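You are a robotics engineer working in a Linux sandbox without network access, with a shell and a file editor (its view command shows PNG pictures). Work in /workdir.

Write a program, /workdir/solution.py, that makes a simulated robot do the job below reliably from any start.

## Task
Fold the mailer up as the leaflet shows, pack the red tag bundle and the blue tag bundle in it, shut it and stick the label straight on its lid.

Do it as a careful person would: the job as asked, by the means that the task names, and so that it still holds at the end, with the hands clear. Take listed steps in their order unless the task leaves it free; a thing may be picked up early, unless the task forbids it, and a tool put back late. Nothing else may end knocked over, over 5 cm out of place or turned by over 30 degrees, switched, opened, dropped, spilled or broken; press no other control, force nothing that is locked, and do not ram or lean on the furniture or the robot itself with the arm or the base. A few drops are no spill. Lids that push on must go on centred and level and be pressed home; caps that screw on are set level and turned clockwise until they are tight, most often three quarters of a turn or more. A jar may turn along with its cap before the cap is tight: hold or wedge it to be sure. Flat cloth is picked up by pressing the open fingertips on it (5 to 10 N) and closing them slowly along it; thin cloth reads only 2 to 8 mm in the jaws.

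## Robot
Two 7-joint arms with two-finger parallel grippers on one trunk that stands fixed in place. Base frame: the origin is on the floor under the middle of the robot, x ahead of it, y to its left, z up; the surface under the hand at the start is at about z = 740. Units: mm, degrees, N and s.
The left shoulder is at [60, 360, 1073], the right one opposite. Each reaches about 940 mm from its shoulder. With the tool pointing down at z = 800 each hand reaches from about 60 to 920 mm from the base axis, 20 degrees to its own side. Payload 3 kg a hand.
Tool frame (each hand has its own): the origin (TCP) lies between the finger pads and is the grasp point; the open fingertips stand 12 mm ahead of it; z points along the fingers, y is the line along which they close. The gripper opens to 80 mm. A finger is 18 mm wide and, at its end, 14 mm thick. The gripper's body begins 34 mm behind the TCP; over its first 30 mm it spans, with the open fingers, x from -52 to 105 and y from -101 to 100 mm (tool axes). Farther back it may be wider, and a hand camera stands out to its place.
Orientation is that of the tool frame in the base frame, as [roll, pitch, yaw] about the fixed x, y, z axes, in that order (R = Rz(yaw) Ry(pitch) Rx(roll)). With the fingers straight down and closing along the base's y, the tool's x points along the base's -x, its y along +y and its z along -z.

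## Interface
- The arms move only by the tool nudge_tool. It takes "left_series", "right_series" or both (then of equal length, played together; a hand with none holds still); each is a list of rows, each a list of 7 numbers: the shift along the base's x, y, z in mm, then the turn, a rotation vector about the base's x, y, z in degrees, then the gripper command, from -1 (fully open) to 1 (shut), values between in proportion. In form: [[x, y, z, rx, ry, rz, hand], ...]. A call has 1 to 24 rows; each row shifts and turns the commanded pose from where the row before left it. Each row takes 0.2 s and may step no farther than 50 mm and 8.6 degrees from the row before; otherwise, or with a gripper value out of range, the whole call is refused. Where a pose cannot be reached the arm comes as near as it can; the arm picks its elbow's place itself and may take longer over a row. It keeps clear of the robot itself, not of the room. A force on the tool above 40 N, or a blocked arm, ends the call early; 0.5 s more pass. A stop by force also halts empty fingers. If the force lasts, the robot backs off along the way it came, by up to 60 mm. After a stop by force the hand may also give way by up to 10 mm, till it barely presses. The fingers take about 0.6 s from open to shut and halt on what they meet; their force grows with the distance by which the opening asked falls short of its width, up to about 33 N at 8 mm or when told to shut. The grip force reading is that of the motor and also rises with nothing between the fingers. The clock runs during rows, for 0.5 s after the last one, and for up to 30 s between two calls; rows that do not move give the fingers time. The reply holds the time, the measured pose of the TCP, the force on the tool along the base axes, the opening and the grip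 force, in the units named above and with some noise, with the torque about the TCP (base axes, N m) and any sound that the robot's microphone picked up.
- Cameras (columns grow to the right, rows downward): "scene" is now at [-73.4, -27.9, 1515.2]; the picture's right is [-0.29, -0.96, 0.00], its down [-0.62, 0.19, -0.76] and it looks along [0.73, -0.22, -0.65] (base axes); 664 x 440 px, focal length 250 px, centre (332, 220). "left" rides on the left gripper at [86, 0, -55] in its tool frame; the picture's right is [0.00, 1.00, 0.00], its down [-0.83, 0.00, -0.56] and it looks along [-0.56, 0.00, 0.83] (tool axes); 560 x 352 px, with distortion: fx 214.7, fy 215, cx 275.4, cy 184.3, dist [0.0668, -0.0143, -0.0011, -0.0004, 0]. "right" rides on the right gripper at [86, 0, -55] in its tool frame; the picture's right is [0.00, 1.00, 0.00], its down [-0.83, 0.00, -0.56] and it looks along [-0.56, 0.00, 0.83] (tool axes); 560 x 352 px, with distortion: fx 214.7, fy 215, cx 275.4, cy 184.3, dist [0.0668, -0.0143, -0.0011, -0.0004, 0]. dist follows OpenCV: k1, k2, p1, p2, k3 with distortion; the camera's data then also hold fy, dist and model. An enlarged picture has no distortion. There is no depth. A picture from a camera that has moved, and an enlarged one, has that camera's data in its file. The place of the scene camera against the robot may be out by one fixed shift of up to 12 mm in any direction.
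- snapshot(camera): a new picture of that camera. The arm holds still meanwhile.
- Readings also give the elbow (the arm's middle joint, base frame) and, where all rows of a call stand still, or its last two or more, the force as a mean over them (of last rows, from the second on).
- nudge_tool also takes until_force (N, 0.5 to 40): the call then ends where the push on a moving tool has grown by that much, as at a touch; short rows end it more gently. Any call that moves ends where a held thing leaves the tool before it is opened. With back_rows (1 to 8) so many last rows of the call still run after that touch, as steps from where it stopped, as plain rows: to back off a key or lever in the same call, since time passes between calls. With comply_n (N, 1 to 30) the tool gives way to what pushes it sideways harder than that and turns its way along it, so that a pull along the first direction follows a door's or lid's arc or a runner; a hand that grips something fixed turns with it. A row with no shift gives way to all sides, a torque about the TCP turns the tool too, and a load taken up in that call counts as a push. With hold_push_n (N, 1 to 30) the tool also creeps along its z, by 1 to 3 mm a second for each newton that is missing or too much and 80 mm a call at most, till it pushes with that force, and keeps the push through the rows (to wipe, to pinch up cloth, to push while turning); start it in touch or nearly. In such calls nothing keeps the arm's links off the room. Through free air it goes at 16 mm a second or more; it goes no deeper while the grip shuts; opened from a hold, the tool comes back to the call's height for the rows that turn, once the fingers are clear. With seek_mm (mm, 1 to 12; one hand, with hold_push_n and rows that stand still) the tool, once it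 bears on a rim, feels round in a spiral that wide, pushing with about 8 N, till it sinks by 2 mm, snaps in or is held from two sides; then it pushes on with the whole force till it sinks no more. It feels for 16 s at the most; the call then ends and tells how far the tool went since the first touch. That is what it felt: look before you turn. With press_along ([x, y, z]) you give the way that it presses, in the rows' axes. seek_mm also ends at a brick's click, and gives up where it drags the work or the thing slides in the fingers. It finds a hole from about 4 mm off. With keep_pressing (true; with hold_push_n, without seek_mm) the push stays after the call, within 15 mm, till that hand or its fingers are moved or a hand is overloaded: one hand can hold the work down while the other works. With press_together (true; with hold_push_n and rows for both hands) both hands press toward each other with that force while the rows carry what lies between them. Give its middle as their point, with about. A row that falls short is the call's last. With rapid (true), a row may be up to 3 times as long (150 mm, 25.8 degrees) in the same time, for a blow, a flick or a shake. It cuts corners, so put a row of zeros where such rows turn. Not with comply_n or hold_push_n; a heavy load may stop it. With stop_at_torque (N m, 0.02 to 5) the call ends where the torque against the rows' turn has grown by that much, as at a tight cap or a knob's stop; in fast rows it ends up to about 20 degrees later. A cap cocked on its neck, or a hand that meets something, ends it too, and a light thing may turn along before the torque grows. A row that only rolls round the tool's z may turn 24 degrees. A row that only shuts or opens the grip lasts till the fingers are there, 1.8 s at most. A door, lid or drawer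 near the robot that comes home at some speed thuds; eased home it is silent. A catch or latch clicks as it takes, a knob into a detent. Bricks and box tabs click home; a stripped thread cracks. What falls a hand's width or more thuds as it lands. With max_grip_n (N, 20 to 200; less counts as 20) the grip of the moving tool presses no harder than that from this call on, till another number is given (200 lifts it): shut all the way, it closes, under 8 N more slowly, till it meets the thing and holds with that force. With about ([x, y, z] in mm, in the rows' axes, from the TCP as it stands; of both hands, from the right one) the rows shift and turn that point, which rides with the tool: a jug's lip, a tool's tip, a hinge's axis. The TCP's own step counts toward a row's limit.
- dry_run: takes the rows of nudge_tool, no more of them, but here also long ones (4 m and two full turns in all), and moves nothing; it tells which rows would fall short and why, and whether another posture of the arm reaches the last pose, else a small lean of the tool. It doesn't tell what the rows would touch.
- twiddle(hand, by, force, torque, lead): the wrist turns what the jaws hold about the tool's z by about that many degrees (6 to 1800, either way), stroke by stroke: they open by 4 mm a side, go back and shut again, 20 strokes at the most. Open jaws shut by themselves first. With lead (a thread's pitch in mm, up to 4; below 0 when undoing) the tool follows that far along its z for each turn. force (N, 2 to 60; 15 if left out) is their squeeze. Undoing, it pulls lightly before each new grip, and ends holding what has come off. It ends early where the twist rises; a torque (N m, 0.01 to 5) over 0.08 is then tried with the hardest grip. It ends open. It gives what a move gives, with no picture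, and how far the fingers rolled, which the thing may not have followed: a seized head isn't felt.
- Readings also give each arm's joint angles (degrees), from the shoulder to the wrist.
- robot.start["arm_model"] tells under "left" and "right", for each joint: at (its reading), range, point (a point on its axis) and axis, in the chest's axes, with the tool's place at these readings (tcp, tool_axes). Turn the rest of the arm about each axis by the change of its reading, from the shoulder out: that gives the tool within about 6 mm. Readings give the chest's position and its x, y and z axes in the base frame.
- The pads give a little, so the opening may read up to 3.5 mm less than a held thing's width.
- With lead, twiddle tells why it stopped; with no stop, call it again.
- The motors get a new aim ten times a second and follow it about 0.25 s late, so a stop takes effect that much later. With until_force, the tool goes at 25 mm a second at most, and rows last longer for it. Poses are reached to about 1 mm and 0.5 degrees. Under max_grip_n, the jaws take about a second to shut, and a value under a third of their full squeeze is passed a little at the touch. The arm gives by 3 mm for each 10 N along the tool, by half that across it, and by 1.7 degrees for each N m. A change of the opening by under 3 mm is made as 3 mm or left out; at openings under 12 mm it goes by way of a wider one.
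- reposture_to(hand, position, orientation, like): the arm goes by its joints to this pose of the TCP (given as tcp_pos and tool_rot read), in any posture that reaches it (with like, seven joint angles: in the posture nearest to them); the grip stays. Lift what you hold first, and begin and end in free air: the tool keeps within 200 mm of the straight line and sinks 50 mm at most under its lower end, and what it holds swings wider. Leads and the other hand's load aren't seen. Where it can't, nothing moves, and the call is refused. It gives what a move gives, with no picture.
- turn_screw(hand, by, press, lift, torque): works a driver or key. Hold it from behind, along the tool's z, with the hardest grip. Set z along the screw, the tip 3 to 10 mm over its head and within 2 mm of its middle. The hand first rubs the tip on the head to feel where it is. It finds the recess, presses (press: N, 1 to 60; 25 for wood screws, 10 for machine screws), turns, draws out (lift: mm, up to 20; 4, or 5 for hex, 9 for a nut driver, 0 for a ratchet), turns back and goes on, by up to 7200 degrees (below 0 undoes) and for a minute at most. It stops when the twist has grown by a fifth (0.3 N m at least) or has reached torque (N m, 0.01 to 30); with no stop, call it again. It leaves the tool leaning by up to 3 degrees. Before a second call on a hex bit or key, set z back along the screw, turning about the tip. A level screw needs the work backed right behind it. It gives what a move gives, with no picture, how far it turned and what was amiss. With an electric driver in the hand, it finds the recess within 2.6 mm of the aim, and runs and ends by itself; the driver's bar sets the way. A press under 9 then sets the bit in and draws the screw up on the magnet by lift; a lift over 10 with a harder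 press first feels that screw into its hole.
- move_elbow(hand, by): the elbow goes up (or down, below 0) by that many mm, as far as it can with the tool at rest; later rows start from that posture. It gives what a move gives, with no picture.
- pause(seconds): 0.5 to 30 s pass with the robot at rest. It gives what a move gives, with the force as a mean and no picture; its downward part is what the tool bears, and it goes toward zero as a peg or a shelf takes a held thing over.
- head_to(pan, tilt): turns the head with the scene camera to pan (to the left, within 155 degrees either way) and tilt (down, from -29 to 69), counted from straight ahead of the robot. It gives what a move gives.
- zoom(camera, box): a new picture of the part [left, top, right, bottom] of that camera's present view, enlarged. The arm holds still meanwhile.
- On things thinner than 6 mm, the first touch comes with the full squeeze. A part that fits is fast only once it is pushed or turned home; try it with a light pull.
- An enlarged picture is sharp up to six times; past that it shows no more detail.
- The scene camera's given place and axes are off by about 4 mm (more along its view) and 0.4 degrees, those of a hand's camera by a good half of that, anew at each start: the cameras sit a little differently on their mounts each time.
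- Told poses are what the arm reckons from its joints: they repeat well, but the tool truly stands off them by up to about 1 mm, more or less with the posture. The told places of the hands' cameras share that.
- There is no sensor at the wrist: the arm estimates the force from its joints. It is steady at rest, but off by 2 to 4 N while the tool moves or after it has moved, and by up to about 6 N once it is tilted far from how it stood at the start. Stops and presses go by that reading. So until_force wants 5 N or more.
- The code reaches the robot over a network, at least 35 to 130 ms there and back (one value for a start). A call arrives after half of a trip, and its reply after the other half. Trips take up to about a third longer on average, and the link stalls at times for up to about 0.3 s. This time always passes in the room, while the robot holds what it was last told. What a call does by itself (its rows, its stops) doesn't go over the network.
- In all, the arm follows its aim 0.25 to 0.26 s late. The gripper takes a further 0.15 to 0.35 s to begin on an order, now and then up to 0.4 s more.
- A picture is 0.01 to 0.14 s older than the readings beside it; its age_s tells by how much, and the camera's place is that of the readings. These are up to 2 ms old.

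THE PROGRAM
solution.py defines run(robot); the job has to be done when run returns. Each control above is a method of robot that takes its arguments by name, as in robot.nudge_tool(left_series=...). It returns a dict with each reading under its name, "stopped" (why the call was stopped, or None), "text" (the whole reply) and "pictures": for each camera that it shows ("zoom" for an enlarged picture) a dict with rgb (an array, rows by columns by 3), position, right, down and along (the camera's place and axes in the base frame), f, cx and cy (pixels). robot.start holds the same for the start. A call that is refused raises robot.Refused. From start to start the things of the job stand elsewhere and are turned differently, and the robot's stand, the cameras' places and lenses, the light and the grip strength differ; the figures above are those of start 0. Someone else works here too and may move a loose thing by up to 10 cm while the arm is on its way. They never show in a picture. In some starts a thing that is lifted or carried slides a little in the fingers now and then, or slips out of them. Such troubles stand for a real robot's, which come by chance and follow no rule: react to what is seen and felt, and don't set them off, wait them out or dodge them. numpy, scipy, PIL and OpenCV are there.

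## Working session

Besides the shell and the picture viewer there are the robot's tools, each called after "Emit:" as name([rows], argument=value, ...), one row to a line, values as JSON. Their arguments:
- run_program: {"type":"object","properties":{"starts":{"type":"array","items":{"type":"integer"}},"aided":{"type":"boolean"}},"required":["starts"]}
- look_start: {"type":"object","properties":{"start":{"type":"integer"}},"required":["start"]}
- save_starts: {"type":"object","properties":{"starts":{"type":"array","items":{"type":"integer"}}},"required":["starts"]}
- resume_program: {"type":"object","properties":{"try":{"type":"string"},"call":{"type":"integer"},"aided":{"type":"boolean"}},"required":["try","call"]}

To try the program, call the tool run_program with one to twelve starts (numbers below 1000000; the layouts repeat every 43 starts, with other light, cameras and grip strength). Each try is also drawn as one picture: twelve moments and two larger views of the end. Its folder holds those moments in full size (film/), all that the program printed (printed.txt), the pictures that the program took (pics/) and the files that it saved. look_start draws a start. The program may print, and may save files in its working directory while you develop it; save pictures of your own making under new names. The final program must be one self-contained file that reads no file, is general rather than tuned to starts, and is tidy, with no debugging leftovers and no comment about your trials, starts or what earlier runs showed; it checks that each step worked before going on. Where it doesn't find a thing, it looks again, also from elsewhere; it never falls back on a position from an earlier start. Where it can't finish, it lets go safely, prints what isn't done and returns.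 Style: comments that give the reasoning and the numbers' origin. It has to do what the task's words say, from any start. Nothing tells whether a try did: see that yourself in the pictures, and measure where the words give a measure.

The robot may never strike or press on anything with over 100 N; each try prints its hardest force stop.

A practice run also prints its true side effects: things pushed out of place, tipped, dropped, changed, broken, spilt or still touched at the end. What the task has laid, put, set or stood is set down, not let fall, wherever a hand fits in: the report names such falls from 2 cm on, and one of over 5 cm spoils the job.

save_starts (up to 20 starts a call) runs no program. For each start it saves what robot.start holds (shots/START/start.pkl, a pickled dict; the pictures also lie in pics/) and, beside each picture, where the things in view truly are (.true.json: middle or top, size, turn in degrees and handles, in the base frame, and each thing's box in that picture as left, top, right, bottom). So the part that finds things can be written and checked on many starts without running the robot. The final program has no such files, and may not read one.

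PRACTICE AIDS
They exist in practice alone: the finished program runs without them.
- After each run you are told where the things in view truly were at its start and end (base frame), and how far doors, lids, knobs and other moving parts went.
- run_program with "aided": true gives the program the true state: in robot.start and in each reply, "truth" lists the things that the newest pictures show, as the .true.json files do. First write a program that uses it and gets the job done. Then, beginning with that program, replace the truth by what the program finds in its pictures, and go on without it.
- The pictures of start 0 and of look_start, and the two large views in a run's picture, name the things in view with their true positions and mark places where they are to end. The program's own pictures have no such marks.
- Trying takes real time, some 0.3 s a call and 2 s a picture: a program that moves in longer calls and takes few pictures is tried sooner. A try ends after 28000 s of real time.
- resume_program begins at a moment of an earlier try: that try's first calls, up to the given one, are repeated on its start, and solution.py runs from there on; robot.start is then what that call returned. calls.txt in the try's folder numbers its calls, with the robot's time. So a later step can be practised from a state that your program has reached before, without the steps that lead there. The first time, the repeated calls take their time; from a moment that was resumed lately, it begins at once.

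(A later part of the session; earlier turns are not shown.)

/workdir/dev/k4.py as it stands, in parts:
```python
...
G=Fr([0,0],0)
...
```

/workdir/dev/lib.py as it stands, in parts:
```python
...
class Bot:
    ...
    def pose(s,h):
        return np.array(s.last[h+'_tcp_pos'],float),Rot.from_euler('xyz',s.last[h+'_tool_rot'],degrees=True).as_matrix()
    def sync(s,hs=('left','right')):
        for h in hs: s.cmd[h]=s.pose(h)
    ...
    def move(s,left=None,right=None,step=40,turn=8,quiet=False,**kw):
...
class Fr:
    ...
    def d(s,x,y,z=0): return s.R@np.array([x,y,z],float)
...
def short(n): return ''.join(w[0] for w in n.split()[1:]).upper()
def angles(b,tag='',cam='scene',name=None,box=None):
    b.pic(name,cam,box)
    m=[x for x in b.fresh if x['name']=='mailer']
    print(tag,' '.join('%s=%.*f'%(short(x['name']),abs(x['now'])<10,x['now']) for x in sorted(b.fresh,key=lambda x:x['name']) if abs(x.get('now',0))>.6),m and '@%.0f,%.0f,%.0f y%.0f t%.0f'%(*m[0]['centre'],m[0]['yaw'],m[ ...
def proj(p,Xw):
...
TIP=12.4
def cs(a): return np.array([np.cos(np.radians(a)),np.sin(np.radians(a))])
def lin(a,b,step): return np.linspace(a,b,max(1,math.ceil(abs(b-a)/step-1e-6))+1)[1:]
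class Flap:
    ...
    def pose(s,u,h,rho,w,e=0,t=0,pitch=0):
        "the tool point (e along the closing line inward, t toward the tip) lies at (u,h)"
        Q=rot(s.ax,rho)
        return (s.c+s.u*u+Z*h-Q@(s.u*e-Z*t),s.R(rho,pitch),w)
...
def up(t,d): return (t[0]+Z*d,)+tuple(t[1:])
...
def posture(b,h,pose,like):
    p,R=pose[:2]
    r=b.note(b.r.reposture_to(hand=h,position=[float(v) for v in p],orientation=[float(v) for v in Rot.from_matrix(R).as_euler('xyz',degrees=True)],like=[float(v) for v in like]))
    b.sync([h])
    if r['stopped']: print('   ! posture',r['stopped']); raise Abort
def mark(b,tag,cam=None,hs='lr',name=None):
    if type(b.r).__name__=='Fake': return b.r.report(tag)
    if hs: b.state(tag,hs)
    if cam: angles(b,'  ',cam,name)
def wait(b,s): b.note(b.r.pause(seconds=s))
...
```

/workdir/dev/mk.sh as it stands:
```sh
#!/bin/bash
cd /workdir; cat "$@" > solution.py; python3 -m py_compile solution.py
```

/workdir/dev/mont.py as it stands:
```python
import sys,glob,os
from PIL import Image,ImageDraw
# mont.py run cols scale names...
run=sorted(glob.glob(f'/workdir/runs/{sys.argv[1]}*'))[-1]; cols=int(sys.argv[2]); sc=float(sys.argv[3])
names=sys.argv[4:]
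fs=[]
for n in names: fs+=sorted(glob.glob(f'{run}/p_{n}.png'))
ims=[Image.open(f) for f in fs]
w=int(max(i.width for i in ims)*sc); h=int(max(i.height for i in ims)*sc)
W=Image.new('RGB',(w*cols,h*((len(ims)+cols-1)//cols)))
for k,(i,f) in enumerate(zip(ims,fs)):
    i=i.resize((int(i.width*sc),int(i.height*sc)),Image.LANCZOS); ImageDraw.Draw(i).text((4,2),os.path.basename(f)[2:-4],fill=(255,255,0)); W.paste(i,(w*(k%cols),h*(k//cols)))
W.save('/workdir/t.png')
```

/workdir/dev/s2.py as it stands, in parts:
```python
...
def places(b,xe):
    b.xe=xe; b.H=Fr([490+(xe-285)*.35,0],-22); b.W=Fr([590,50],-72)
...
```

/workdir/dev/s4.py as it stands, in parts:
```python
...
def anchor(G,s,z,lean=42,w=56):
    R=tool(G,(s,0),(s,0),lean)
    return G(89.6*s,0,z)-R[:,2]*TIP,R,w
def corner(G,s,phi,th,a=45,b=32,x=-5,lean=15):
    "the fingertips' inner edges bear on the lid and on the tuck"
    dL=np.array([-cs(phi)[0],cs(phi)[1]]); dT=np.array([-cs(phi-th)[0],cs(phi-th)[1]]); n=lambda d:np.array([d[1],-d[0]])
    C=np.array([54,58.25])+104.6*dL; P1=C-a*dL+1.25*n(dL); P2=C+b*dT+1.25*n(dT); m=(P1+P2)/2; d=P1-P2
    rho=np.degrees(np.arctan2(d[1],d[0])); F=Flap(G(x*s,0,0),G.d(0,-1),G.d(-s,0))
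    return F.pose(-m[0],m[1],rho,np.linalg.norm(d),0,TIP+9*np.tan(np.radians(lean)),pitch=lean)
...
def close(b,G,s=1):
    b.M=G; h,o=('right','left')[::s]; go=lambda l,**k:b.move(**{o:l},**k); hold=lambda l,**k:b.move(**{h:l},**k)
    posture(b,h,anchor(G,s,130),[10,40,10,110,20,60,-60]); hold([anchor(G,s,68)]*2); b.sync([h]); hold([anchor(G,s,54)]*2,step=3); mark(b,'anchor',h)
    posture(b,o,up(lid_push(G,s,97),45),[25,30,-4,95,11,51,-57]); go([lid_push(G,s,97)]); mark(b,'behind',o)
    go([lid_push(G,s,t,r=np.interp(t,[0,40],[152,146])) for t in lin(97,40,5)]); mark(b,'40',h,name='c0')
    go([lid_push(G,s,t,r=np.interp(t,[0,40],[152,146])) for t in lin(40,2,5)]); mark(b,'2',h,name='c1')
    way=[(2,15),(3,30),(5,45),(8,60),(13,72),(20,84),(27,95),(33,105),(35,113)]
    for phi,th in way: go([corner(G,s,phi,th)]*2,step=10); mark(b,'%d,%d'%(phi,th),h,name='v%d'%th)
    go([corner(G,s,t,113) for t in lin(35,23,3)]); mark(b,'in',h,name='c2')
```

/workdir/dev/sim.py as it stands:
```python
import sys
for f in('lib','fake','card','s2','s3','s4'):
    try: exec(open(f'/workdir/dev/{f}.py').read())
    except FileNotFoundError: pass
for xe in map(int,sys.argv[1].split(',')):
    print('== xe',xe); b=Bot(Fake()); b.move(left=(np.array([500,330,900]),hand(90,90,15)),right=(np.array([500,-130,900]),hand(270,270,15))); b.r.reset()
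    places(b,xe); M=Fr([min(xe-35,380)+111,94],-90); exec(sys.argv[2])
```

```bash
cd /workdir; tail -1 runs/080_start9/calls.txt; python3 - <<'E'
s=open('dev/s4.py').read()
s=s.replace("    posture(b,h,anchor(G,s,130),[10,40,10,110,20,60,-60])","    posture(b,h,up((anchor(G,s,130)[0]+G.d(40*s,0),anchor(G,s,0)[1]),0),[-5,46,29,105,35,40,-119])")
s+='''    def top(phi,a=45,x=-5,lean=15,w=70):
        return Flap(G(x*s,54,58.25),G.d(0,-1),G.d(-s,0)).pose((104.6-a)*cs(phi)[0]-1.25*cs(phi)[1],(104.6-a)*cs(phi)[1]+1.25*cs(phi)[0],0,w,-w/2,TIP+9*np.tan(np.radians(lean)),pitch=lean)
    go([top(23)]*3); mark(b,'open',h,name='c3')
    go([top(t,a=45) for t in lin(23,10,3)]); mark(b,'10',h,o[0])
    go([top(t,a=45) for t in lin(10,-3,3)]); mark(b,'shut',h,o[0],name='c4')
    go([top(10),up(top(10),100)]); mark(b,'off',h,o[0],name='c5'); hold([anchor(G,s,70),anchor(G,s,160)]); wait(b,20); mark(b,'20s',h,o[0],name='c6')
'''
open('dev/s4.py','w').write(s)
E
cat > dev/r.py <<'E'
def run(robot):
    b=Bot(robot); places(b,437); G=b.M=b.W=Fr([594,-51],-108.6); close(b,G,-1)
E
dev/mk.sh dev/lib.py dev/s2.py dev/s3.py dev/s4.py dev/r.py
```

```text
265 450.0 s snapshot
```

Emit:
resume_program(try="080_start9", call=265, aided=true)

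```text
start 9: the program ran to its end; ended at 469 s after 16 calls; force stops 1, the hardest at 40 N; side effects: order box flap is still touched; order box left side is still touched; picture: runs/081_start9/film.png
truly, at the start (base frame, mm): mailer middle [561.0, -145.0, 741.0], turned -88.0 degrees; red tag bundle middle [630.0, 182.0, 748.0], turned -117.0 degrees; mailer inside top [565.0, -145.0, 743.0], turned -88.0 degrees; blue tag bundle middle [755.0, 134.0, 748.0], turned -159.0 degrees; label middle [728.0, -439.0, 815.0], turned -119.0 degrees; mailer right back ear middle [646.0, -251.0, 741.0], turned to 0.0 degrees (shut 90.0, open 0.0); mailer right wall top middle [566.0, -294.0, 741.0], turned to 0.0 degrees (shut 90.0, open 0.0); mailer right inner wall middle [567.0, -326.0, 741.0], turned to 0.0 degrees (shut 90.0, open 0.0); mailer right outer wall middle [565.0, -262.0, 741.0], turned to -0.0 degrees (shut 90.0, open 0.0); mailer right lid wing middle [728.0, -238.0, 741.0], turned to 0.0 degrees (shut 90.0, open 0.0); mailer right front ear middle [483.0, -257.0, 741.0], turned to -0.0 degrees (shut 90.0, open 0.0); mailer back wall middle [644.0, -143.0, 741.0], turned to -0.0 degrees (shut 90.0, open 0.0); label feeder middle [764.0, -458.0, 777.0], turned -119.0 degrees; mailer lid middle [724.0, -140.0, 741.0], turned to -0.0 degrees (shut 90.0, open 0.0); mailer left inner wall middle [555.0, 35.0, 741.0], turned to 0.0 degrees (shut 90.0, open 0.0); mailer front wall middle [479.0, -148.0, 741.0], turned to 0.0 degrees (shut 90.0, open 0.0)
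truly, at the end (base frame, mm): mailer middle [595.0, -54.0, 742.0], turned -109.0 degrees; label middle [728.0, -439.0, 815.0], turned -119.0 degrees; mailer left wall top middle [624.0, 26.0, 799.0], turned to 87.9 degrees (shut 90.0, open 0.0); mailer left lid wing middle [620.0, 19.0, 779.0], turned to 88.8 degrees (shut 90.0, open 0.0); mailer tuck flap middle [523.0, -28.0, 796.0], turned to 12.2 degrees (shut 90.0, open 0.0); mailer left outer wall middle [625.0, 30.0, 770.0], turned to 89.6 degrees (shut 90.0, open 0.0); mailer front wall middle [544.0, -36.0, 770.0], turned to 90.2 degrees (shut 90.0, open 0.0); mailer lid middle [596.0, -54.0, 800.0], turned to 87.7 degrees (shut 90.0, open 0.0); mailer right lid wing middle [569.0, -126.0, 779.0], turned to 90.7 degrees (shut 90.0, open 0.0); mailer right wall top middle [567.0, -134.0, 799.0], turned to 87.1 degrees (shut 90.0, open 0.0); mailer right front ear middle [538.0, -124.0, 769.0], turned to 89.5 degrees (shut 90.0, open 0.0); mailer right inner wall middle [568.0, -131.0, 771.0], turned to 92.2 degrees (shut 90.0, open 0.0); mailer right outer wall middle [566.0, -137.0, 770.0], turned to 89.5 degrees (shut 90.0, open 0.0); mailer leaflet middle [973.0, -60.0, 873.0], turned -94.0 degrees; head plate middle [640.0, 397.0, 758.0], turned 0.0 degrees; plate rest middle [640.0, 436.0, 746.0], turned -90.0 degrees
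truly, parts that move: mailer right back ear turns from 90 (shut) to 0 (open) degrees: 0 at the start, 0 to 0 on the way, 0 at the end; mailer right wall top turns from 90 (shut) to 0 (open) degrees: 0 at the start, 0 to 87.2 on the way, 87.1 at the end; mailer right inner wall turns from 90 (shut) to 0 (open) degrees: 0 at the start, 0 to 92.2 on the way, 92.2 at the end; mailer right outer wall turns from 90 (shut) to 0 (open) degrees: -0 at the start, -0 to 89.5 on the way, 89.5 at the end; mailer right lid wing turns from 90 (shut) to 0 (open) degrees: 0 at the start, -1.4 to 156.8 on the way, 90.7 at the end; mailer right front ear turns from 90 (shut) to 0 (open) degrees: -0 at the start, -0 to 89.5 on the way, 89.5 at the end; mailer back wall turns from 90 (shut) to 0 (open) degrees: -0 at the start, -0 to 91.3 on the way, 91.2 at the end; mailer lid turns from 90 (shut) to 0 (open) degrees: -0 at the start, -0.2 to 87.7 on the way, 87.7 at the end
anchor l -99.6,1.3,66.7 e-1.7,1.3,3.5 F-2.2,-3.5,7.5 w55.9 g0 | r 221.5,-21.2,199.7 e0.3,-0.2,0.2 F-0.0,2.9,-0.4 w48.0 g0
   BW=90 FW=90 LBE=90 LIW=91 LLW=88 LOW=90 LWT=88 L=2.0 RIW=92 RLW=91 RWT=87 @594,-51,741 y-109 t0
behind l -99.7,1.5,66.2 e-1.8,1.5,3.0 F-1.0,-2.0,5.2 w55.8 g0 | r 5.7,120.8,217.4 e0.7,-0.2,-0.4 F0.8,0.6,-0.5 w68.0 g0
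   BW=90 FW=90 LIW=91 LLW=88 LOW=90 LWT=88 L=2.0 RLW=91 ROW=90 RWT=87 @594,-51,741 y-109 t0
40 l -99.5,1.6,66.2 e-1.6,1.6,3.0 F-1.0,-1.5,4.5 w55.8 g0 | r 5.7,-9.1,167.6 e0.7,-0.0,-0.3 F-0.2,3.4,2.1 w67.9 g0
   BW=91 FW=90 LIW=91 LLW=88 LOW=90 LWT=88 L=48 RLW=91 ROW=90 RWT=87 TF=2.4 @594,-51,741 y-109 t0
2 l -99.4,1.6,65.7 e-1.5,1.6,2.5 F-1.6,-1.2,4.5 w55.8 g0 | r 5.6,-49.4,79.0 e0.6,0.2,-0.6 F-0.3,0.2,1.8 w68.0 g0
   BW=91 FW=90 LIW=91 LLW=89 LOW=90 LWT=88 L=86 RLW=91 ROW=90 RWT=87 TF=2.3 @590,-52,741 y-111 t0
2,15 l -99.0,1.7,65.5 e-1.1,1.7,2.3 F-1.0,-0.7,3.8 w55.7 g0 | r 5.0,-45.4,75.3 e0.0,-0.5,1.8 F1.1,-0.2,2.8 w77.0 g0
   BW=91 FW=90 LIW=91 LLW=89 LOW=90 LWT=88 L=88 RLW=91 ROW=90 RWT=87 TF=8.0 @590,-53,742 y-111 t0
3,30 l -99.0,1.5,65.5 e-1.1,1.5,2.3 F-0.6,0.3,4.1 w55.7 g0 | r 5.2,-44.8,74.3 e0.2,0.1,3.2 F1.1,-0.9,9.9 w77.0 g0
   BW=91 FW=90 LIW=91 LLW=89 LOW=90 LWT=88 L=87 RLW=91 ROW=90 RWT=87 TF=18 @591,-53,742 y-110 t0
   ! ['stopped in row 2 (left hand): the force on the tool passed its limit at 40 N (the readings are from after the stop); the commanded pose is now the measured one']
ABORT l -99.3,1.5,65.7 e0.0,0.0,0.0 F-2.8,-0.2,1.6 w55.8 g0 | r 4.2,-44.8,76.5 e0.0,0.0,0.0 F-0.5,-0.2,3.2 w72.0 g0
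 l q[-7, 48, 32, 103, 30, 41, -116] el[344, 351, 1235] r q[35, 28, 0, 130, 18, 5, -56] el[241, -234, 1314]
```

```bash
cd /workdir; python3 dev/mont.py 081 2 1 c0 c1 v15 v30; ls runs/081_start9/film; tail -8 runs/081_start9/calls.txt
```

```text
00_361s.png
01_382s.png
02_382s.png
03_404s.png
04_404s.png
05_426s.png
06_426s.png
07_450s.png
08_450s.png
09_450s.png
10_450s.png
11_469s.png
274 462.5 s snapshot
275 464.9 s nudge_tool
276 465.0 s snapshot
277 466.2 s nudge_tool
278 466.3 s snapshot
279 467.5 s nudge_tool
280 467.6 s snapshot
281 468.7 s nudge_tool
```

View /workdir/t.png

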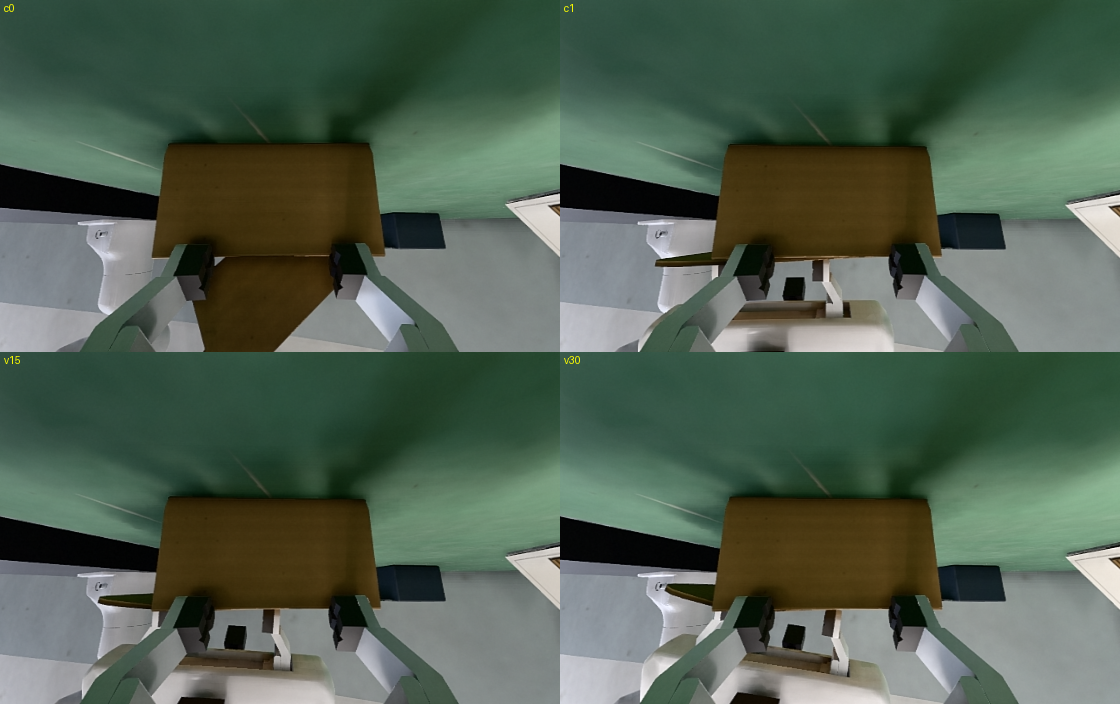

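```bash
cd /workdir; cat > dev/r.py <<'E'
def run(robot):
    b=Bot(robot); places(b,437); G=b.M=b.W=Fr([591,-53],-110); s=-1; h='left'; go=lambda l,**k:b.move(right=l,**k)
    b.cmd['left']=(b.cmd['left'][0]-Z*2.3,b.cmd['left'][1]); b.move(left=[(b.cmd['left'][0]-Z*4,)]*2); mark(b,'anchor')
    way=[(4,30),(5,36),(6,43),(8,52),(10,62),(14,72),(20,84),(27,95),(33,105),(35,113)]
    for phi,th in way: go([corner(G,s,phi,th)]*2,step=4,turn=2); mark(b,'%d,%d'%(phi,th),h,name='v%d'%th)
    go([corner(G,s,t,113) for t in lin(35,23,3)]); mark(b,'in',h,name='c2'); o='right'
'''
E
sed -i '$d' dev/r.py; sed -n '/    def top(phi/,$p' dev/s4.py >> dev/r.py; sed -i "s/hold(\[anchor(G,s,70),anchor(G,s,160)\])/b.move(left=[anchor(G,s,70),anchor(G,s,160)])/" dev/r.py
dev/mk.sh dev/lib.py dev/s2.py dev/s3.py dev/s4.py dev/r.py
```

```text
(no output)
```

Emit:
resume_program(try="081_start9", call=280, aided=true)

```text
start 9: the program ran to its end; ended at 516 s after 34 calls; force stops 0; side effects: none; picture: runs/082_start9/film.png
truly, at the start (base frame, mm): mailer middle [561.0, -145.0, 741.0], turned -88.0 degrees; red tag bundle middle [630.0, 182.0, 748.0], turned -117.0 degrees; mailer inside top [565.0, -145.0, 743.0], turned -88.0 degrees; blue tag bundle middle [755.0, 134.0, 748.0], turned -159.0 degrees; label middle [728.0, -439.0, 815.0], turned -119.0 degrees; mailer right back ear middle [646.0, -251.0, 741.0], turned to 0.0 degrees (shut 90.0, open 0.0); mailer right wall top middle [566.0, -294.0, 741.0], turned to 0.0 degrees (shut 90.0, open 0.0); mailer right inner wall middle [567.0, -326.0, 741.0], turned to 0.0 degrees (shut 90.0, open 0.0); mailer right outer wall middle [565.0, -262.0, 741.0], turned to -0.0 degrees (shut 90.0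, open 0.0); mailer right lid wing middle [728.0, -238.0, 741.0], turned to 0.0 degrees (shut 90.0, open 0.0); mailer right front ear middle [483.0, -257.0, 741.0], turned to -0.0 degrees (shut 90.0, open 0.0); mailer back wall middle [644.0, -143.0, 741.0], turned to -0.0 degrees (shut 90.0, open 0.0); label feeder middle [764.0, -458.0, 777.0], turned -119.0 degrees; mailer lid middle [724.0, -140.0, 741.0], turned to -0.0 degrees (shut 90.0, open 0.0); mailer left inner wall middle [555.0, 35.0, 741.0], turned to 0.0 degrees (shut 90.0, open 0.0); mailer front wall middle [479.0, -148.0, 741.0], turned to 0.0 degrees (shut 90.0, open 0.0)
truly, at the end (base frame, mm): mailer middle [596.0, -56.0, 741.0], turned -108.0 degrees; red tag bundle middle [587.0, -85.0, 751.0], turned 162.0 degrees; mailer inside top [600.0, -57.0, 743.0], turned -108.0 degrees; blue tag bundle middle [602.0, -27.0, 751.0], turned 162.0 degrees; label middle [728.0, -439.0, 815.0], turned -119.0 degrees; mailer tuck flap middle [543.0, -39.0, 869.0], turned to 9.3 degrees (shut 90.0, open 0.0); mailer left lid wing middle [617.0, 19.0, 812.0], turned to 88.5 degrees (shut 90.0, open 0.0); mailer lid middle [605.0, -59.0, 828.0], turned to 54.2 degrees (shut 90.0, open 0.0); mailer left wall top middle [622.0, 26.0, 799.0], turned to 87.9 degrees (shut 90.0, open 0.0); mailer right lid wing middle [570.0, -128.0, 812.0], turned to 90.7 degrees (shut 90.0, open 0.0); mailer left outer wall middle [623.0, 29.0, 770.0], turned to 89.5 degrees (shut 90.0, open 0.0); mailer left inner wall middle [620.0, 22.0, 771.0], turned to 91.4 degrees (shut 90.0, open 0.0); mailer front wall middle [545.0, -39.0, 770.0], turned to 90.6 degrees (shut 90.0, open 0.0); mailer right wall top middle [570.0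, -137.0, 799.0], turned to 87.1 degrees (shut 90.0, open 0.0); mailer back wall middle [647.0, -72.0, 770.0], turned to 91.0 degrees (shut 90.0, open 0.0); mailer right outer wall middle [569.0, -140.0, 770.0], turned to 89.5 degrees (shut 90.0, open 0.0)
truly, parts that move: mailer right back ear turns from 90 (shut) to 0 (open) degrees: 0 at the start, 0 to 0 on the way, 0 at the end; mailer right wall top turns from 90 (shut) to 0 (open) degrees: 0 at the start, 0 to 87.1 on the way, 87.1 at the end; mailer right inner wall turns from 90 (shut) to 0 (open) degrees: 0 at the start, 0 to 92.2 on the way, 92.2 at the end; mailer right outer wall turns from 90 (shut) to 0 (open) degrees: -0 at the start, -0 to 89.5 on the way, 89.5 at the end; mailer right lid wing turns from 90 (shut) to 0 (open) degrees: 0 at the start, 0 to 90.8 on the way, 90.7 at the end; mailer right front ear turns from 90 (shut) to 0 (open) degrees: -0 at the start, -0 to 89.5 on the way, 89.5 at the end; mailer back wall turns from 90 (shut) to 0 (open) degrees: -0 at the start, -0 to 91.3 on the way, 91 at the end; mailer lid turns from 90 (shut) to 0 (open) degrees: -0 at the start, -0 to 88.2 on the way, 54.2 at the end
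 LWT=88 L=87 RLW=91 ROW=90 RWT=87 TF=25 @592,-53,741 y-110 t0
10,62 l -103.2,1.3,64.0 e-1.0,0.3,4.8 F-2.1,-0.6,8.3 w55.8 g0 | r 4.5,-43.5,74.2 e-0.5,-2.5,-1.0 F0.1,-2.3,6.1 w68.5 g2
   FW=91 LBE=90 LFE=90 LIW=91 LLW=89 LOW=90 LWT=88 L=88 RLW=91 ROW=90 RWT=87 TF=26 @594,-53,741 y-109 t0
14,72 l -103.5,2.0,63.6 e-1.3,1.0,4.4 F-0.8,0.8,8.2 w56.0 g0 | r 4.5,-40.3,77.2 e-0.5,-1.9,-2.6 F1.1,-2.7,2.3 w64.8 g1
   FW=91 LBE=90 LFE=90 LIW=91 LLW=89 LOW=90 LWT=88 L=88 RLW=91 ROW=90 RWT=87 TF=20 @597,-54,741 y-108 t0
20,84 l -103.4,2.0,63.4 e-1.2,0.9,4.2 F-1.4,0.1,8.2 w55.9 g1 | r 5.1,-34.3,83.9 e0.1,-0.3,-3.3 F-0.9,-0.5,0.5 w59.8 g0
   FW=91 LBE=90 LFE=90 LIW=91 LLW=89 LOW=90 LWT=88 L=87 RLW=91 ROW=90 RWT=87 TF=13 @597,-54,741 y-107 t0
27,95 l -103.4,2.0,63.4 e-1.2,0.9,4.2 F-1.6,0.4,8.0 w55.9 g0 | r 5.5,-28.3,92.3 e0.5,-0.2,-3.7 F-0.4,0.7,0.2 w54.8 g0
   BW=91 FW=91 LBE=90 LFE=90 LIW=91 LLW=89 LOW=90 LWT=88 L=82 RLW=91 RWT=87 TF=12 @597,-54,741 y-107 t0
33,105 l -103.5,1.9,63.4 e-1.3,0.9,4.2 F-1.5,-0.2,8.3 w55.9 g1 | r 5.2,-22.5,99.6 e0.2,-0.5,-3.5 F1.5,1.8,0.7 w49.7 g0
   BW=91 FW=91 LBE=90 LFE=90 LIW=91 LLW=89 LOW=90 LWT=88 L=78 RLW=91 RWT=87 TF=12 @597,-54,741 y-107 t0
35,113 l -103.5,1.9,63.4 e-1.3,0.9,4.2 F-1.8,-0.1,8.2 w55.9 g0 | r 5.3,-19.3,101.5 e0.3,-0.5,-3.5 F-0.5,0.7,1.1 w45.8 g0
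   BW=91 FW=91 LBE=90 LFE=90 LIW=91 LLW=89 LOW=90 LWT=88 L=77 RLW=91 RWT=87 TF=12 @597,-54,741 y-107 t0
in l -103.5,1.9,63.3 e-1.3,0.9,4.1 F-1.6,0.5,7.9 w55.9 g0 | r 5.5,-27.1,85.7 e0.5,-0.1,-3.1 F1.9,-0.9,1.0 w45.6 g0
   BW=91 FW=91 LBE=90 LFE=90 LIW=91 LLW=89 LOW=90 LWT=88 L=88 RLW=91 RWT=87 TF=13 @597,-54,741 y-107 t0
open l -103.3,1.7,63.2 e-1.1,0.7,4.0 F-1.8,-1.2,8.3 w55.9 g0 | r 5.5,-36.3,94.4 e0.5,-0.9,-3.1 F1.4,0.2,1.0 w69.6 g0
   FW=91 LBE=90 LFE=90 LIW=91 LLW=89 LOW=90 LWT=88 L=78 RLW=91 ROW=90 RWT=87 TF=12 @597,-54,741 y-108 t0
10 r 5.4,-39.7,81.0 e0.4,-0.3,-3.6 F1.9,1.3,1.3 w69.6 g0
   FW=91 LBE=90 LFE=90 LIW=91 LLW=89 LOW=90 LWT=88 L=83 RLW=91 ROW=90 RWT=87 TF=12 @597,-54,741 y-108 t0
shut r 5.4,-40.6,74.2 e0.4,-0.0,3.0 F3.6,-1.5,17.0 w69.4 g0
   FW=91 LBE=90 LFE=90 LIW=91 LLW=89 LOW=90 LWT=88 L=88 RLW=91 ROW=90 RWT=87 TF=8.8 @597,-54,741 y-108 t0
off r 5.3,-40.4,181.0 e0.3,-0.9,-3.6 F-0.4,1.8,-1.4 w69.6 g0
   BW=91 FW=91 LBE=90 LFE=90 LIW=91 LLW=88 LOW=90 LWT=88 L=54 RLW=91 RWT=87 TF=9.3 @597,-54,741 y-108 t0
20s r 5.4,-39.9,180.5 e0.4,-0.4,-4.1 F-1.1,1.2,-0.3 w69.6 g0
   FW=91 LBE=90 LFE=90 LIW=91 LLW=88 LOW=90 LWT=88 L=54 RLW=91 RWT=87 TF=9.3 @596,-56,741 y-108 t0
```

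```bash
cd /workdir; head -12 runs/082_start9/printed.txt | sed 's/LBE.*LWT=88//; s/RLW.*RWT=87//'; python3 dev/mont.py 082 2 1 v43 v62 v72 v95
```

```text
anchor l -102.9,1.2,64.4 e-0.7,0.2,5.2 F-2.6,-0.6,10.5 w55.7 g0 | r 3.3,-43.0,74.2 e-0.1,-0.4,-0.1 F2.5,-0.6,9.7 w74.2 g1
4,30 l -103.0,1.0,64.3 e-0.8,0.0,5.1 F-3.1,-1.0,10.7 w55.8 g0 | r 4.8,-43.5,73.8 e-0.2,1.2,1.0 F-0.1,1.4,7.3 w73.7 g0
   FW=90  L=87  TF=19 @591,-53,742 y-110 t0
5,36 l -103.0,1.2,64.1 e-0.8,0.2,4.9 F-2.8,-0.8,10.7 w55.8 g0 | r 4.8,-43.8,73.8 e-0.2,0.5,0.9 F0.4,0.0,8.1 w73.7 g0
   FW=90  L=87  TF=20 @591,-53,742 y-110 t0
6,43 l -103.1,1.2,64.1 e-0.9,0.2,4.9 F-2.8,-0.5,10.2 w55.8 g0 | r 4.6,-44.1,73.9 e-0.4,-0.3,1.1 F0.6,0.2,10.2 w73.8 g0
   FW=90  L=87  TF=23 @591,-53,742 y-110 t0
8,52 l -103.0,1.2,64.1 e-0.8,0.2,4.9 F-2.2,0.4,9.6 w55.7 g0 | r 4.4,-44.6,73.7 e-0.6,-2.0,-0.3 F0.8,-3.9,7.3 w71.0 g0
   FW=91  L=87  TF=25 @592,-53,741 y-110 t0
10,62 l -103.2,1.3,64.0 e-1.0,0.3,4.8 F-2.1,-0.6,8.3 w55.8 g0 | r 4.5,-43.5,74.2 e-0.5,-2.5,-1.0 F0.1,-2.3,6.1 w68.5 g2
   FW=91  L=88  TF=26 @594,-53,741 y-109 t0
14,72 l -103.5,2.0,63.6 e-1.3,1.0,4.4 F-0.8,0.8,8.2 w56.0 g0 | r 4.5,-40.3,77.2 e-0.5,-1.9,-2.6 F1.1,-2.7,2.3 w64.8 g1
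```

View /workdir/t.png

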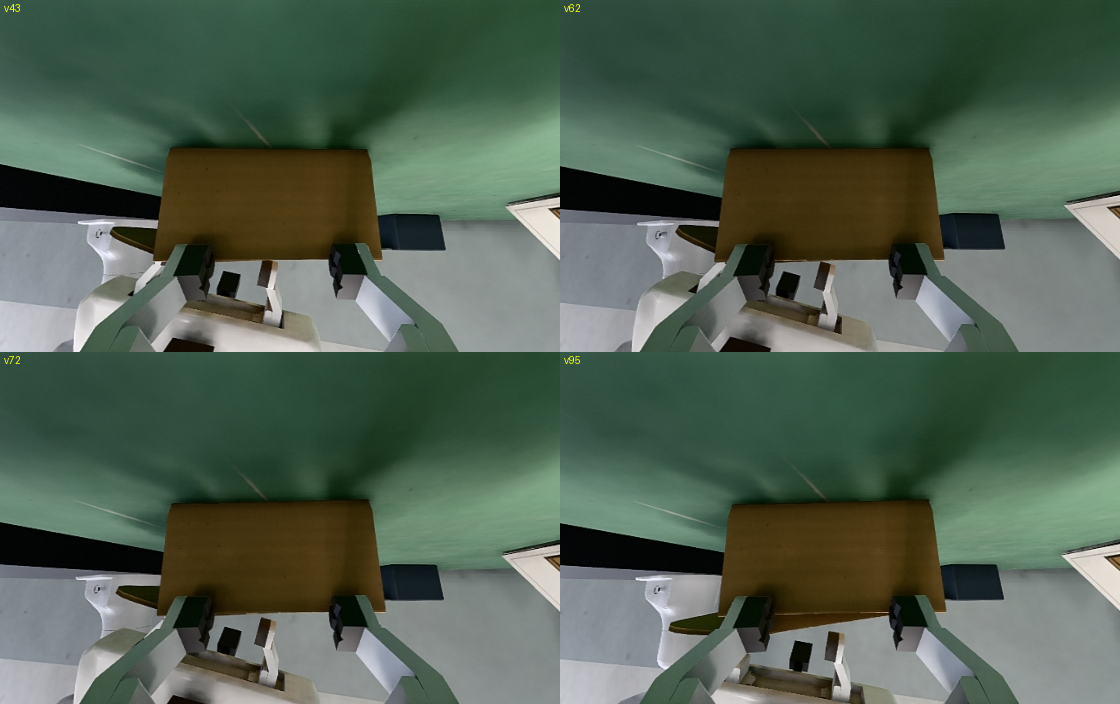

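```bash
cd /workdir; python3 - <<'E'
s=open('dev/s4.py').read()
a=s.index("def corner")
s=s[:a]+'''def probe(G,s,phi,th,b,side,x=0,rho=20,lean=15):
    "an edge of the shut fingertips (side 1 front, -1 rear) bears on the tuck b from its crease (on the lid where b<0)"
    dL=np.array([-cs(phi)[0],cs(phi)[1]]); d=np.array([-cs(phi-th)[0],cs(phi-th)[1]])
    P=np.array([54,58.25])+104.6*dL+b*d+1.25*np.array([d[1],-d[0]])
    return Flap(G(x*s,0,0),G.d(0,-1),G.d(-s,0)).pose(-P[0],P[1],rho,0,14*side,TIP+9*np.tan(np.radians(lean)),pitch=lean)
def close(b,G,s=1,B=39):
    b.M=G; h,o=('right','left')[::s]; go=lambda l,**k:b.move(**{o:l},**k); hold=lambda l,**k:b.move(**{h:l},**k)
    posture(b,h,(anchor(G,s,130)[0]+G.d(40*s,0),anchor(G,s,0)[1]),[-5,46,29,105,35,40,-119]); hold([anchor(G,s,68)]*2); b.sync([h]); hold([anchor(G,s,51)]*2,step=3); mark(b,'anchor',h)
    push=lambda t:probe(G,s,t,0,42,1,rho=np.interp(t,[10,60],[20,-5]))
    posture(b,o,up(push(97),45),[22,28,-2,99,18,45,-63]); go([push(97)]); mark(b,'behind',o)
    go([push(t) for t in lin(97,4,5)]); mark(b,'4',h,name='c1')
    way=[(1,8),(1.2,18),(2,30),(3.2,45),(5.2,60),(8,72),(13,80),(19,88),(26,97),(32,106),(34,111)]
    for phi,th in way: go([probe(G,s,phi,th,B,-1)]*2,step=5); mark(b,'%d,%d'%(phi,th),h,name='v%d'%th)
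    go([probe(G,s,t,111,B,-1) for t in lin(34,23,2)]); mark(b,'in',h,name='c2')
    p,R,_=probe(G,s,23,111,B,-1); go([(p+G.d(0,-14,3),),(p+G.d(0,-14,55),)],step=5); mark(b,'let',h,name='c3')
    top=lambda t:probe(G,s,t,0,-15,1,rho=8)
    go([up(top(30),8)]+[top(t) for t in lin(30,10,3)]); mark(b,'10',h,o[0])
    go([top(t) for t in lin(10,-3,2)]); mark(b,'shut',h,o[0],name='c4')
    go([top(10),up(top(10),100)]); mark(b,'off',h,o[0],name='c5'); hold([anchor(G,s,70),anchor(G,s,160)]); wait(b,20); mark(b,'20s',h,o[0],name='c6')
'''
open('dev/s4.py','w').write(s)
s=open('dev/lib.py').read()
s=s.replace("if abs(x.get('now',0))>.6)","if abs(x.get('now',0))>.6 and (not getattr(b,'only',0) or short(x['name']) in b.only))")
open('dev/lib.py','w').write(s)
E
cat > dev/r.py <<'E'
def run(robot):
    b=Bot(robot); places(b,437); G=b.M=b.W=Fr([594,-51],-108.6); b.only='L TF'.split(); close(b,G,-1)
E
python3 dev/sim.py 437 "G=Fr([594,-51],-108); home(b,'right'); home(b,'left'); b.r.reset(); close(b,G,-1)"
dev/mk.sh dev/lib.py dev/s2.py dev/s3.py dev/s4.py dev/r.py
```

```text
== xe 437
4          gap   83 hand/cam      L  45@8 R   6@8 low 109 wall 135 e0
1,8        gap   83 hand/cam      L  45@8 R  12@8 low 109 wall 135 e0
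1,18       gap   84 hand/cam      L  45@8 R  15@8 low 109 wall 135 e0
2,30       gap   83 hand/cam      L  45@8 R  16@8 low 109 wall 135 e0
3,45       gap   80 hand/cam      L  45@8 R  16@8 low 109 wall 135 e0
5,60       gap   78 hand/cam      L  45@8 R  16@8 low 109 wall 135 e0
8,72       gap   77 hand/cam      L  45@8 R  16@8 low 109 wall 135 e0
13,80      gap   76 hand/cam      L  45@8 R  15@8 low 109 wall 135 e0
19,88      gap   76 hand/cam      L  45@8 R  14@8 low 109 wall 135 e0
26,97      gap   76 hand/cam      L  45@8 R  12@8 low 109 wall 135 e0
32,106     gap   77 hand/cam      L  45@8 R  11@8 low 109 wall 135 e0
34,111     gap   79 hand/cam      L  45@8 R  10@8 low 109 wall 135 e0
in         gap   74 hand/cam      L  45@8 R  11@8 low 109 wall 135 e0
let        gap   75 hand/cam      L  45@8 R   6@8 low 109 wall 135 e0
10         gap   72 cam/cam       L  45@8 R  11@8 low 109 wall 135 e0
shut       gap   68 cam/cam       L  45@8 R  12@8 low 109 wall 135 e0
off        gap   72 cam/cam       L  45@8 R  14@8 low 109 wall 135 e0
```

Emit:
resume_program(try="080_start9", call=265, aided=true)

```text
start 9: the program ran to its end; ended at 517 s after 44 calls; force stops 0; side effects: none; picture: runs/083_start9/film.png
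truly, at the start (base frame, mm): mailer middle [561.0, -145.0, 741.0], turned -88.0 degrees; red tag bundle middle [630.0, 182.0, 748.0], turned -117.0 degrees; mailer inside top [565.0, -145.0, 743.0], turned -88.0 degrees; blue tag bundle middle [755.0, 134.0, 748.0], turned -159.0 degrees; label middle [728.0, -439.0, 815.0], turned -119.0 degrees; mailer right back ear middle [646.0, -251.0, 741.0], turned to 0.0 degrees (shut 90.0, open 0.0); mailer right wall top middle [566.0, -294.0, 741.0], turned to 0.0 degrees (shut 90.0, open 0.0); mailer right inner wall middle [567.0, -326.0, 741.0], turned to 0.0 degrees (shut 90.0, open 0.0); mailer right outer wall middle [565.0, -262.0, 741.0], turned to -0.0 degrees (shut 90.0, open 0.0); mailer right lid wing middle [728.0, -238.0, 741.0], turned to 0.0 degrees (shut 90.0, open 0.0); mailer right front ear middle [483.0, -257.0, 741.0], turned to -0.0 degrees (shut 90.0, open 0.0); mailer back wall middle [644.0, -143.0, 741.0], turned to -0.0 degrees (shut 90.0, open 0.0); label feeder middle [764.0, -458.0, 777.0], turned -119.0 degrees; mailer lid middle [724.0, -140.0, 741.0], turned to -0.0 degrees (shut 90.0, open 0.0); mailer left inner wall middle [555.0, 35.0, 741.0], turned to 0.0 degrees (shut 90.0, open 0.0); mailer front wall middle [479.0, -148.0, 741.0], turned to 0.0 degrees (shut 90.0, open 0.0)
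truly, at the end (base frame, mm): mailer middle [604.0, -58.0, 741.0], turned -103.0 degrees; red tag bundle middle [596.0, -88.0, 751.0], turned 166.0 degrees; mailer inside top [608.0, -59.0, 743.0], turned -103.0 degrees; blue tag bundle middle [608.0, -29.0, 751.0], turned 167.0 degrees; label middle [728.0, -439.0, 815.0], turned -119.0 degrees; mailer tuck flap middle [549.0, -45.0, 867.0], turned to 16.0 degrees (shut 90.0, open 0.0); mailer left lid wing middle [620.0, 18.0, 812.0], turned to 88.5 degrees (shut 90.0, open 0.0); mailer lid middle [614.0, -61.0, 829.0], turned to 53.8 degrees (shut 90.0, open 0.0); mailer left wall top middle [624.0, 25.0, 799.0], turned to 87.9 degrees (shut 90.0, open 0.0); mailer left outer wall middle [624.0, 28.0, 770.0], turned to 89.5 degrees (shut 90.0, open 0.0); mailer left inner wall middle [623.0, 21.0, 771.0], turned to 91.4 degrees (shut 90.0, open 0.0); mailer front wall middle [552.0, -46.0, 770.0], turned to 90.6 degrees (shut 90.0, open 0.0); mailer right wall top middle [584.0, -141.0, 799.0], turned to 87.1 degrees (shut 90.0, open 0.0); mailer back wall middle [656.0, -71.0, 770.0], turned to 91.0 degrees (shut 90.0, open 0.0); mailer leaflet middle [973.0, -60.0, 873.0], turned -94.0 degrees; head plate middle [640.0, 397.0, 758.0], turned 0.0 degrees
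truly, parts that move: mailer right back ear turns from 90 (shut) to 0 (open) degrees: 0 at the start, 0 to 0 on the way, 0 at the end; mailer right wall top turns from 90 (shut) to 0 (open) degrees: 0 at the start, 0 to 87.1 on the way, 87.1 at the end; mailer right inner wall turns from 90 (shut) to 0 (open) degrees: 0 at the start, 0 to 92.2 on the way, 92.2 at the end; mailer right outer wall turns from 90 (shut) to 0 (open) degrees: -0 at the start, -0 to 89.5 on the way, 89.5 at the end; mailer right lid wing turns from 90 (shut) to 0 (open) degrees: 0 at the start, 0 to 90.8 on the way, 90.7 at the end; mailer right front ear turns from 90 (shut) to 0 (open) degrees: -0 at the start, -0 to 89.5 on the way, 89.5 at the end; mailer back wall turns from 90 (shut) to 0 (open) degrees: -0 at the start, -0 to 91.4 on the way, 91 at the end; mailer lid turns from 90 (shut) to 0 (open) degrees: -0 at the start, -0 to 87.7 on the way, 53.8 at the end
65.2 e-2.0,1.7,5.0 F-2.5,-2.1,10.6 w55.8 g0 | r 0.6,-83.9,88.7 e0.6,0.2,0.3 F-0.7,0.2,-0.5 w0.0 g30
   L=84 TF=2.3 @594,-51,741 y-109 t0
1,8 l -99.9,1.7,65.2 e-2.0,1.7,5.0 F-2.6,-2.4,11.0 w55.8 g0 | r -0.2,-106.6,67.8 e-0.2,1.0,2.1 F0.4,1.9,1.7 w0.0 g30
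   L=88 TF=9.6 @594,-51,741 y-109 t0
1,18 l -99.9,1.7,65.2 e-2.0,1.7,5.0 F-2.4,-1.9,10.6 w55.8 g0 | r -0.1,-106.3,61.8 e-0.1,0.2,2.3 F0.0,2.4,4.9 w0.0 g30
   L=87 TF=17 @594,-51,741 y-109 t0
2,30 l -99.9,1.7,65.2 e-2.0,1.7,5.0 F-2.7,-2.2,10.7 w55.8 g0 | r -0.0,-104.4,56.7 e-0.0,-0.6,2.9 F-0.2,-1.1,5.5 w0.0 g30
   L=87 TF=24 @594,-51,741 y-109 t0
3,45 l -99.9,1.7,65.2 e-2.0,1.7,5.0 F-2.5,-1.8,10.7 w55.8 g0 | r -0.2,-100.5,49.8 e-0.2,-1.9,1.6 F1.6,-4.0,3.9 w0.0 g30
   L=87 TF=35 @594,-51,741 y-109 t0
5,60 l -100.5,3.1,65.0 e-2.6,3.1,4.8 F-2.5,0.9,9.1 w56.0 g1 | r 0.6,-93.7,46.8 e0.6,-1.8,1.1 F3.6,-6.3,2.1 w0.0 g30
   L=87 TF=42 @598,-52,741 y-108 t0
8,72 l -101.0,3.3,64.5 e-3.1,3.3,4.3 F-2.1,2.2,9.6 w56.3 g2 | r 0.8,-87.9,48.2 e0.8,-1.9,0.8 F2.9,-4.8,0.6 w0.0 g30
   L=87 TF=43 @602,-54,741 y-106 t0
13,80 l -101.0,3.2,64.4 e-3.1,3.2,4.2 F-2.1,2.0,9.7 w56.2 g2 | r -0.1,-83.7,55.4 e-0.1,-1.2,-0.1 F1.5,-2.7,1.9 w0.0 g30
   L=88 TF=35 @604,-55,741 y-105 t0
19,88 l -100.7,2.8,64.4 e-2.8,2.8,4.2 F-1.5,1.7,8.9 w56.2 g2 | r 0.1,-77.5,66.0 e0.1,0.8,0.5 F-0.3,1.3,1.1 w0.0 g30
   L=87 TF=24 @605,-56,741 y-104 t0
26,97 l -100.7,2.8,64.4 e-2.8,2.8,4.2 F-1.7,1.7,9.1 w56.2 g1 | r 0.1,-71.6,77.7 e0.1,0.5,0.9 F0.1,1.4,0.5 w0.0 g30
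   L=83 TF=24 @605,-56,741 y-104 t0
32,106 l -100.7,2.8,64.4 e-2.8,2.8,4.2 F-1.6,1.4,8.9 w56.2 g1 | r 0.6,-64.3,86.8 e0.6,0.6,1.1 F-0.4,0.7,1.6 w0.0 g30
   L=80 TF=23 @605,-56,741 y-104 t0
34,111 l -100.7,2.8,64.3 e-2.8,2.8,4.1 F-1.7,1.6,9.1 w56.2 g1 | r 0.6,-59.6,89.1 e0.6,1.3,0.9 F0.3,-0.3,1.3 w0.0 g30
   L=80 TF=23 @605,-56,741 y-104 t0
in l -100.7,2.8,64.3 e-2.8,2.8,4.1 F-1.7,1.3,9.1 w56.2 g1 | r 0.1,-62.0,70.3 e0.1,1.1,1.0 F-0.2,1.2,1.5 w0.0 g30
   L=87 TF=22 @605,-56,741 y-104 t0
let l -100.8,2.8,64.7 e-2.9,2.8,4.5 F-1.7,1.3,9.1 w56.2 g1 | r 0.2,-76.3,125.1 e0.2,0.8,0.8 F-0.1,0.7,0.7 w0.0 g30
   L=63 TF=22 @605,-56,741 y-104 t0
10 r 0.5,-21.6,92.7 e0.5,0.7,1.0 F-0.1,2.1,0.9 w0.0 g30
   L=80 TF=21 @605,-57,741 y-104 t0
shut r 0.5,-22.6,76.5 e0.5,1.1,5.1 F3.5,-1.3,10.0 w0.0 g30
   L=88 TF=16 @605,-57,741 y-104 t0
off r 0.4,-22.0,192.4 e0.4,0.2,0.7 F1.5,1.2,0.3 w0.0 g30
   L=54 TF=16 @605,-57,741 y-104 t0
20s r 0.2,-21.8,192.1 e0.2,0.4,0.4 F1.5,1.8,0.5 w0.0 g30
   L=54 TF=16 @604,-58,741 y-103 t0
```

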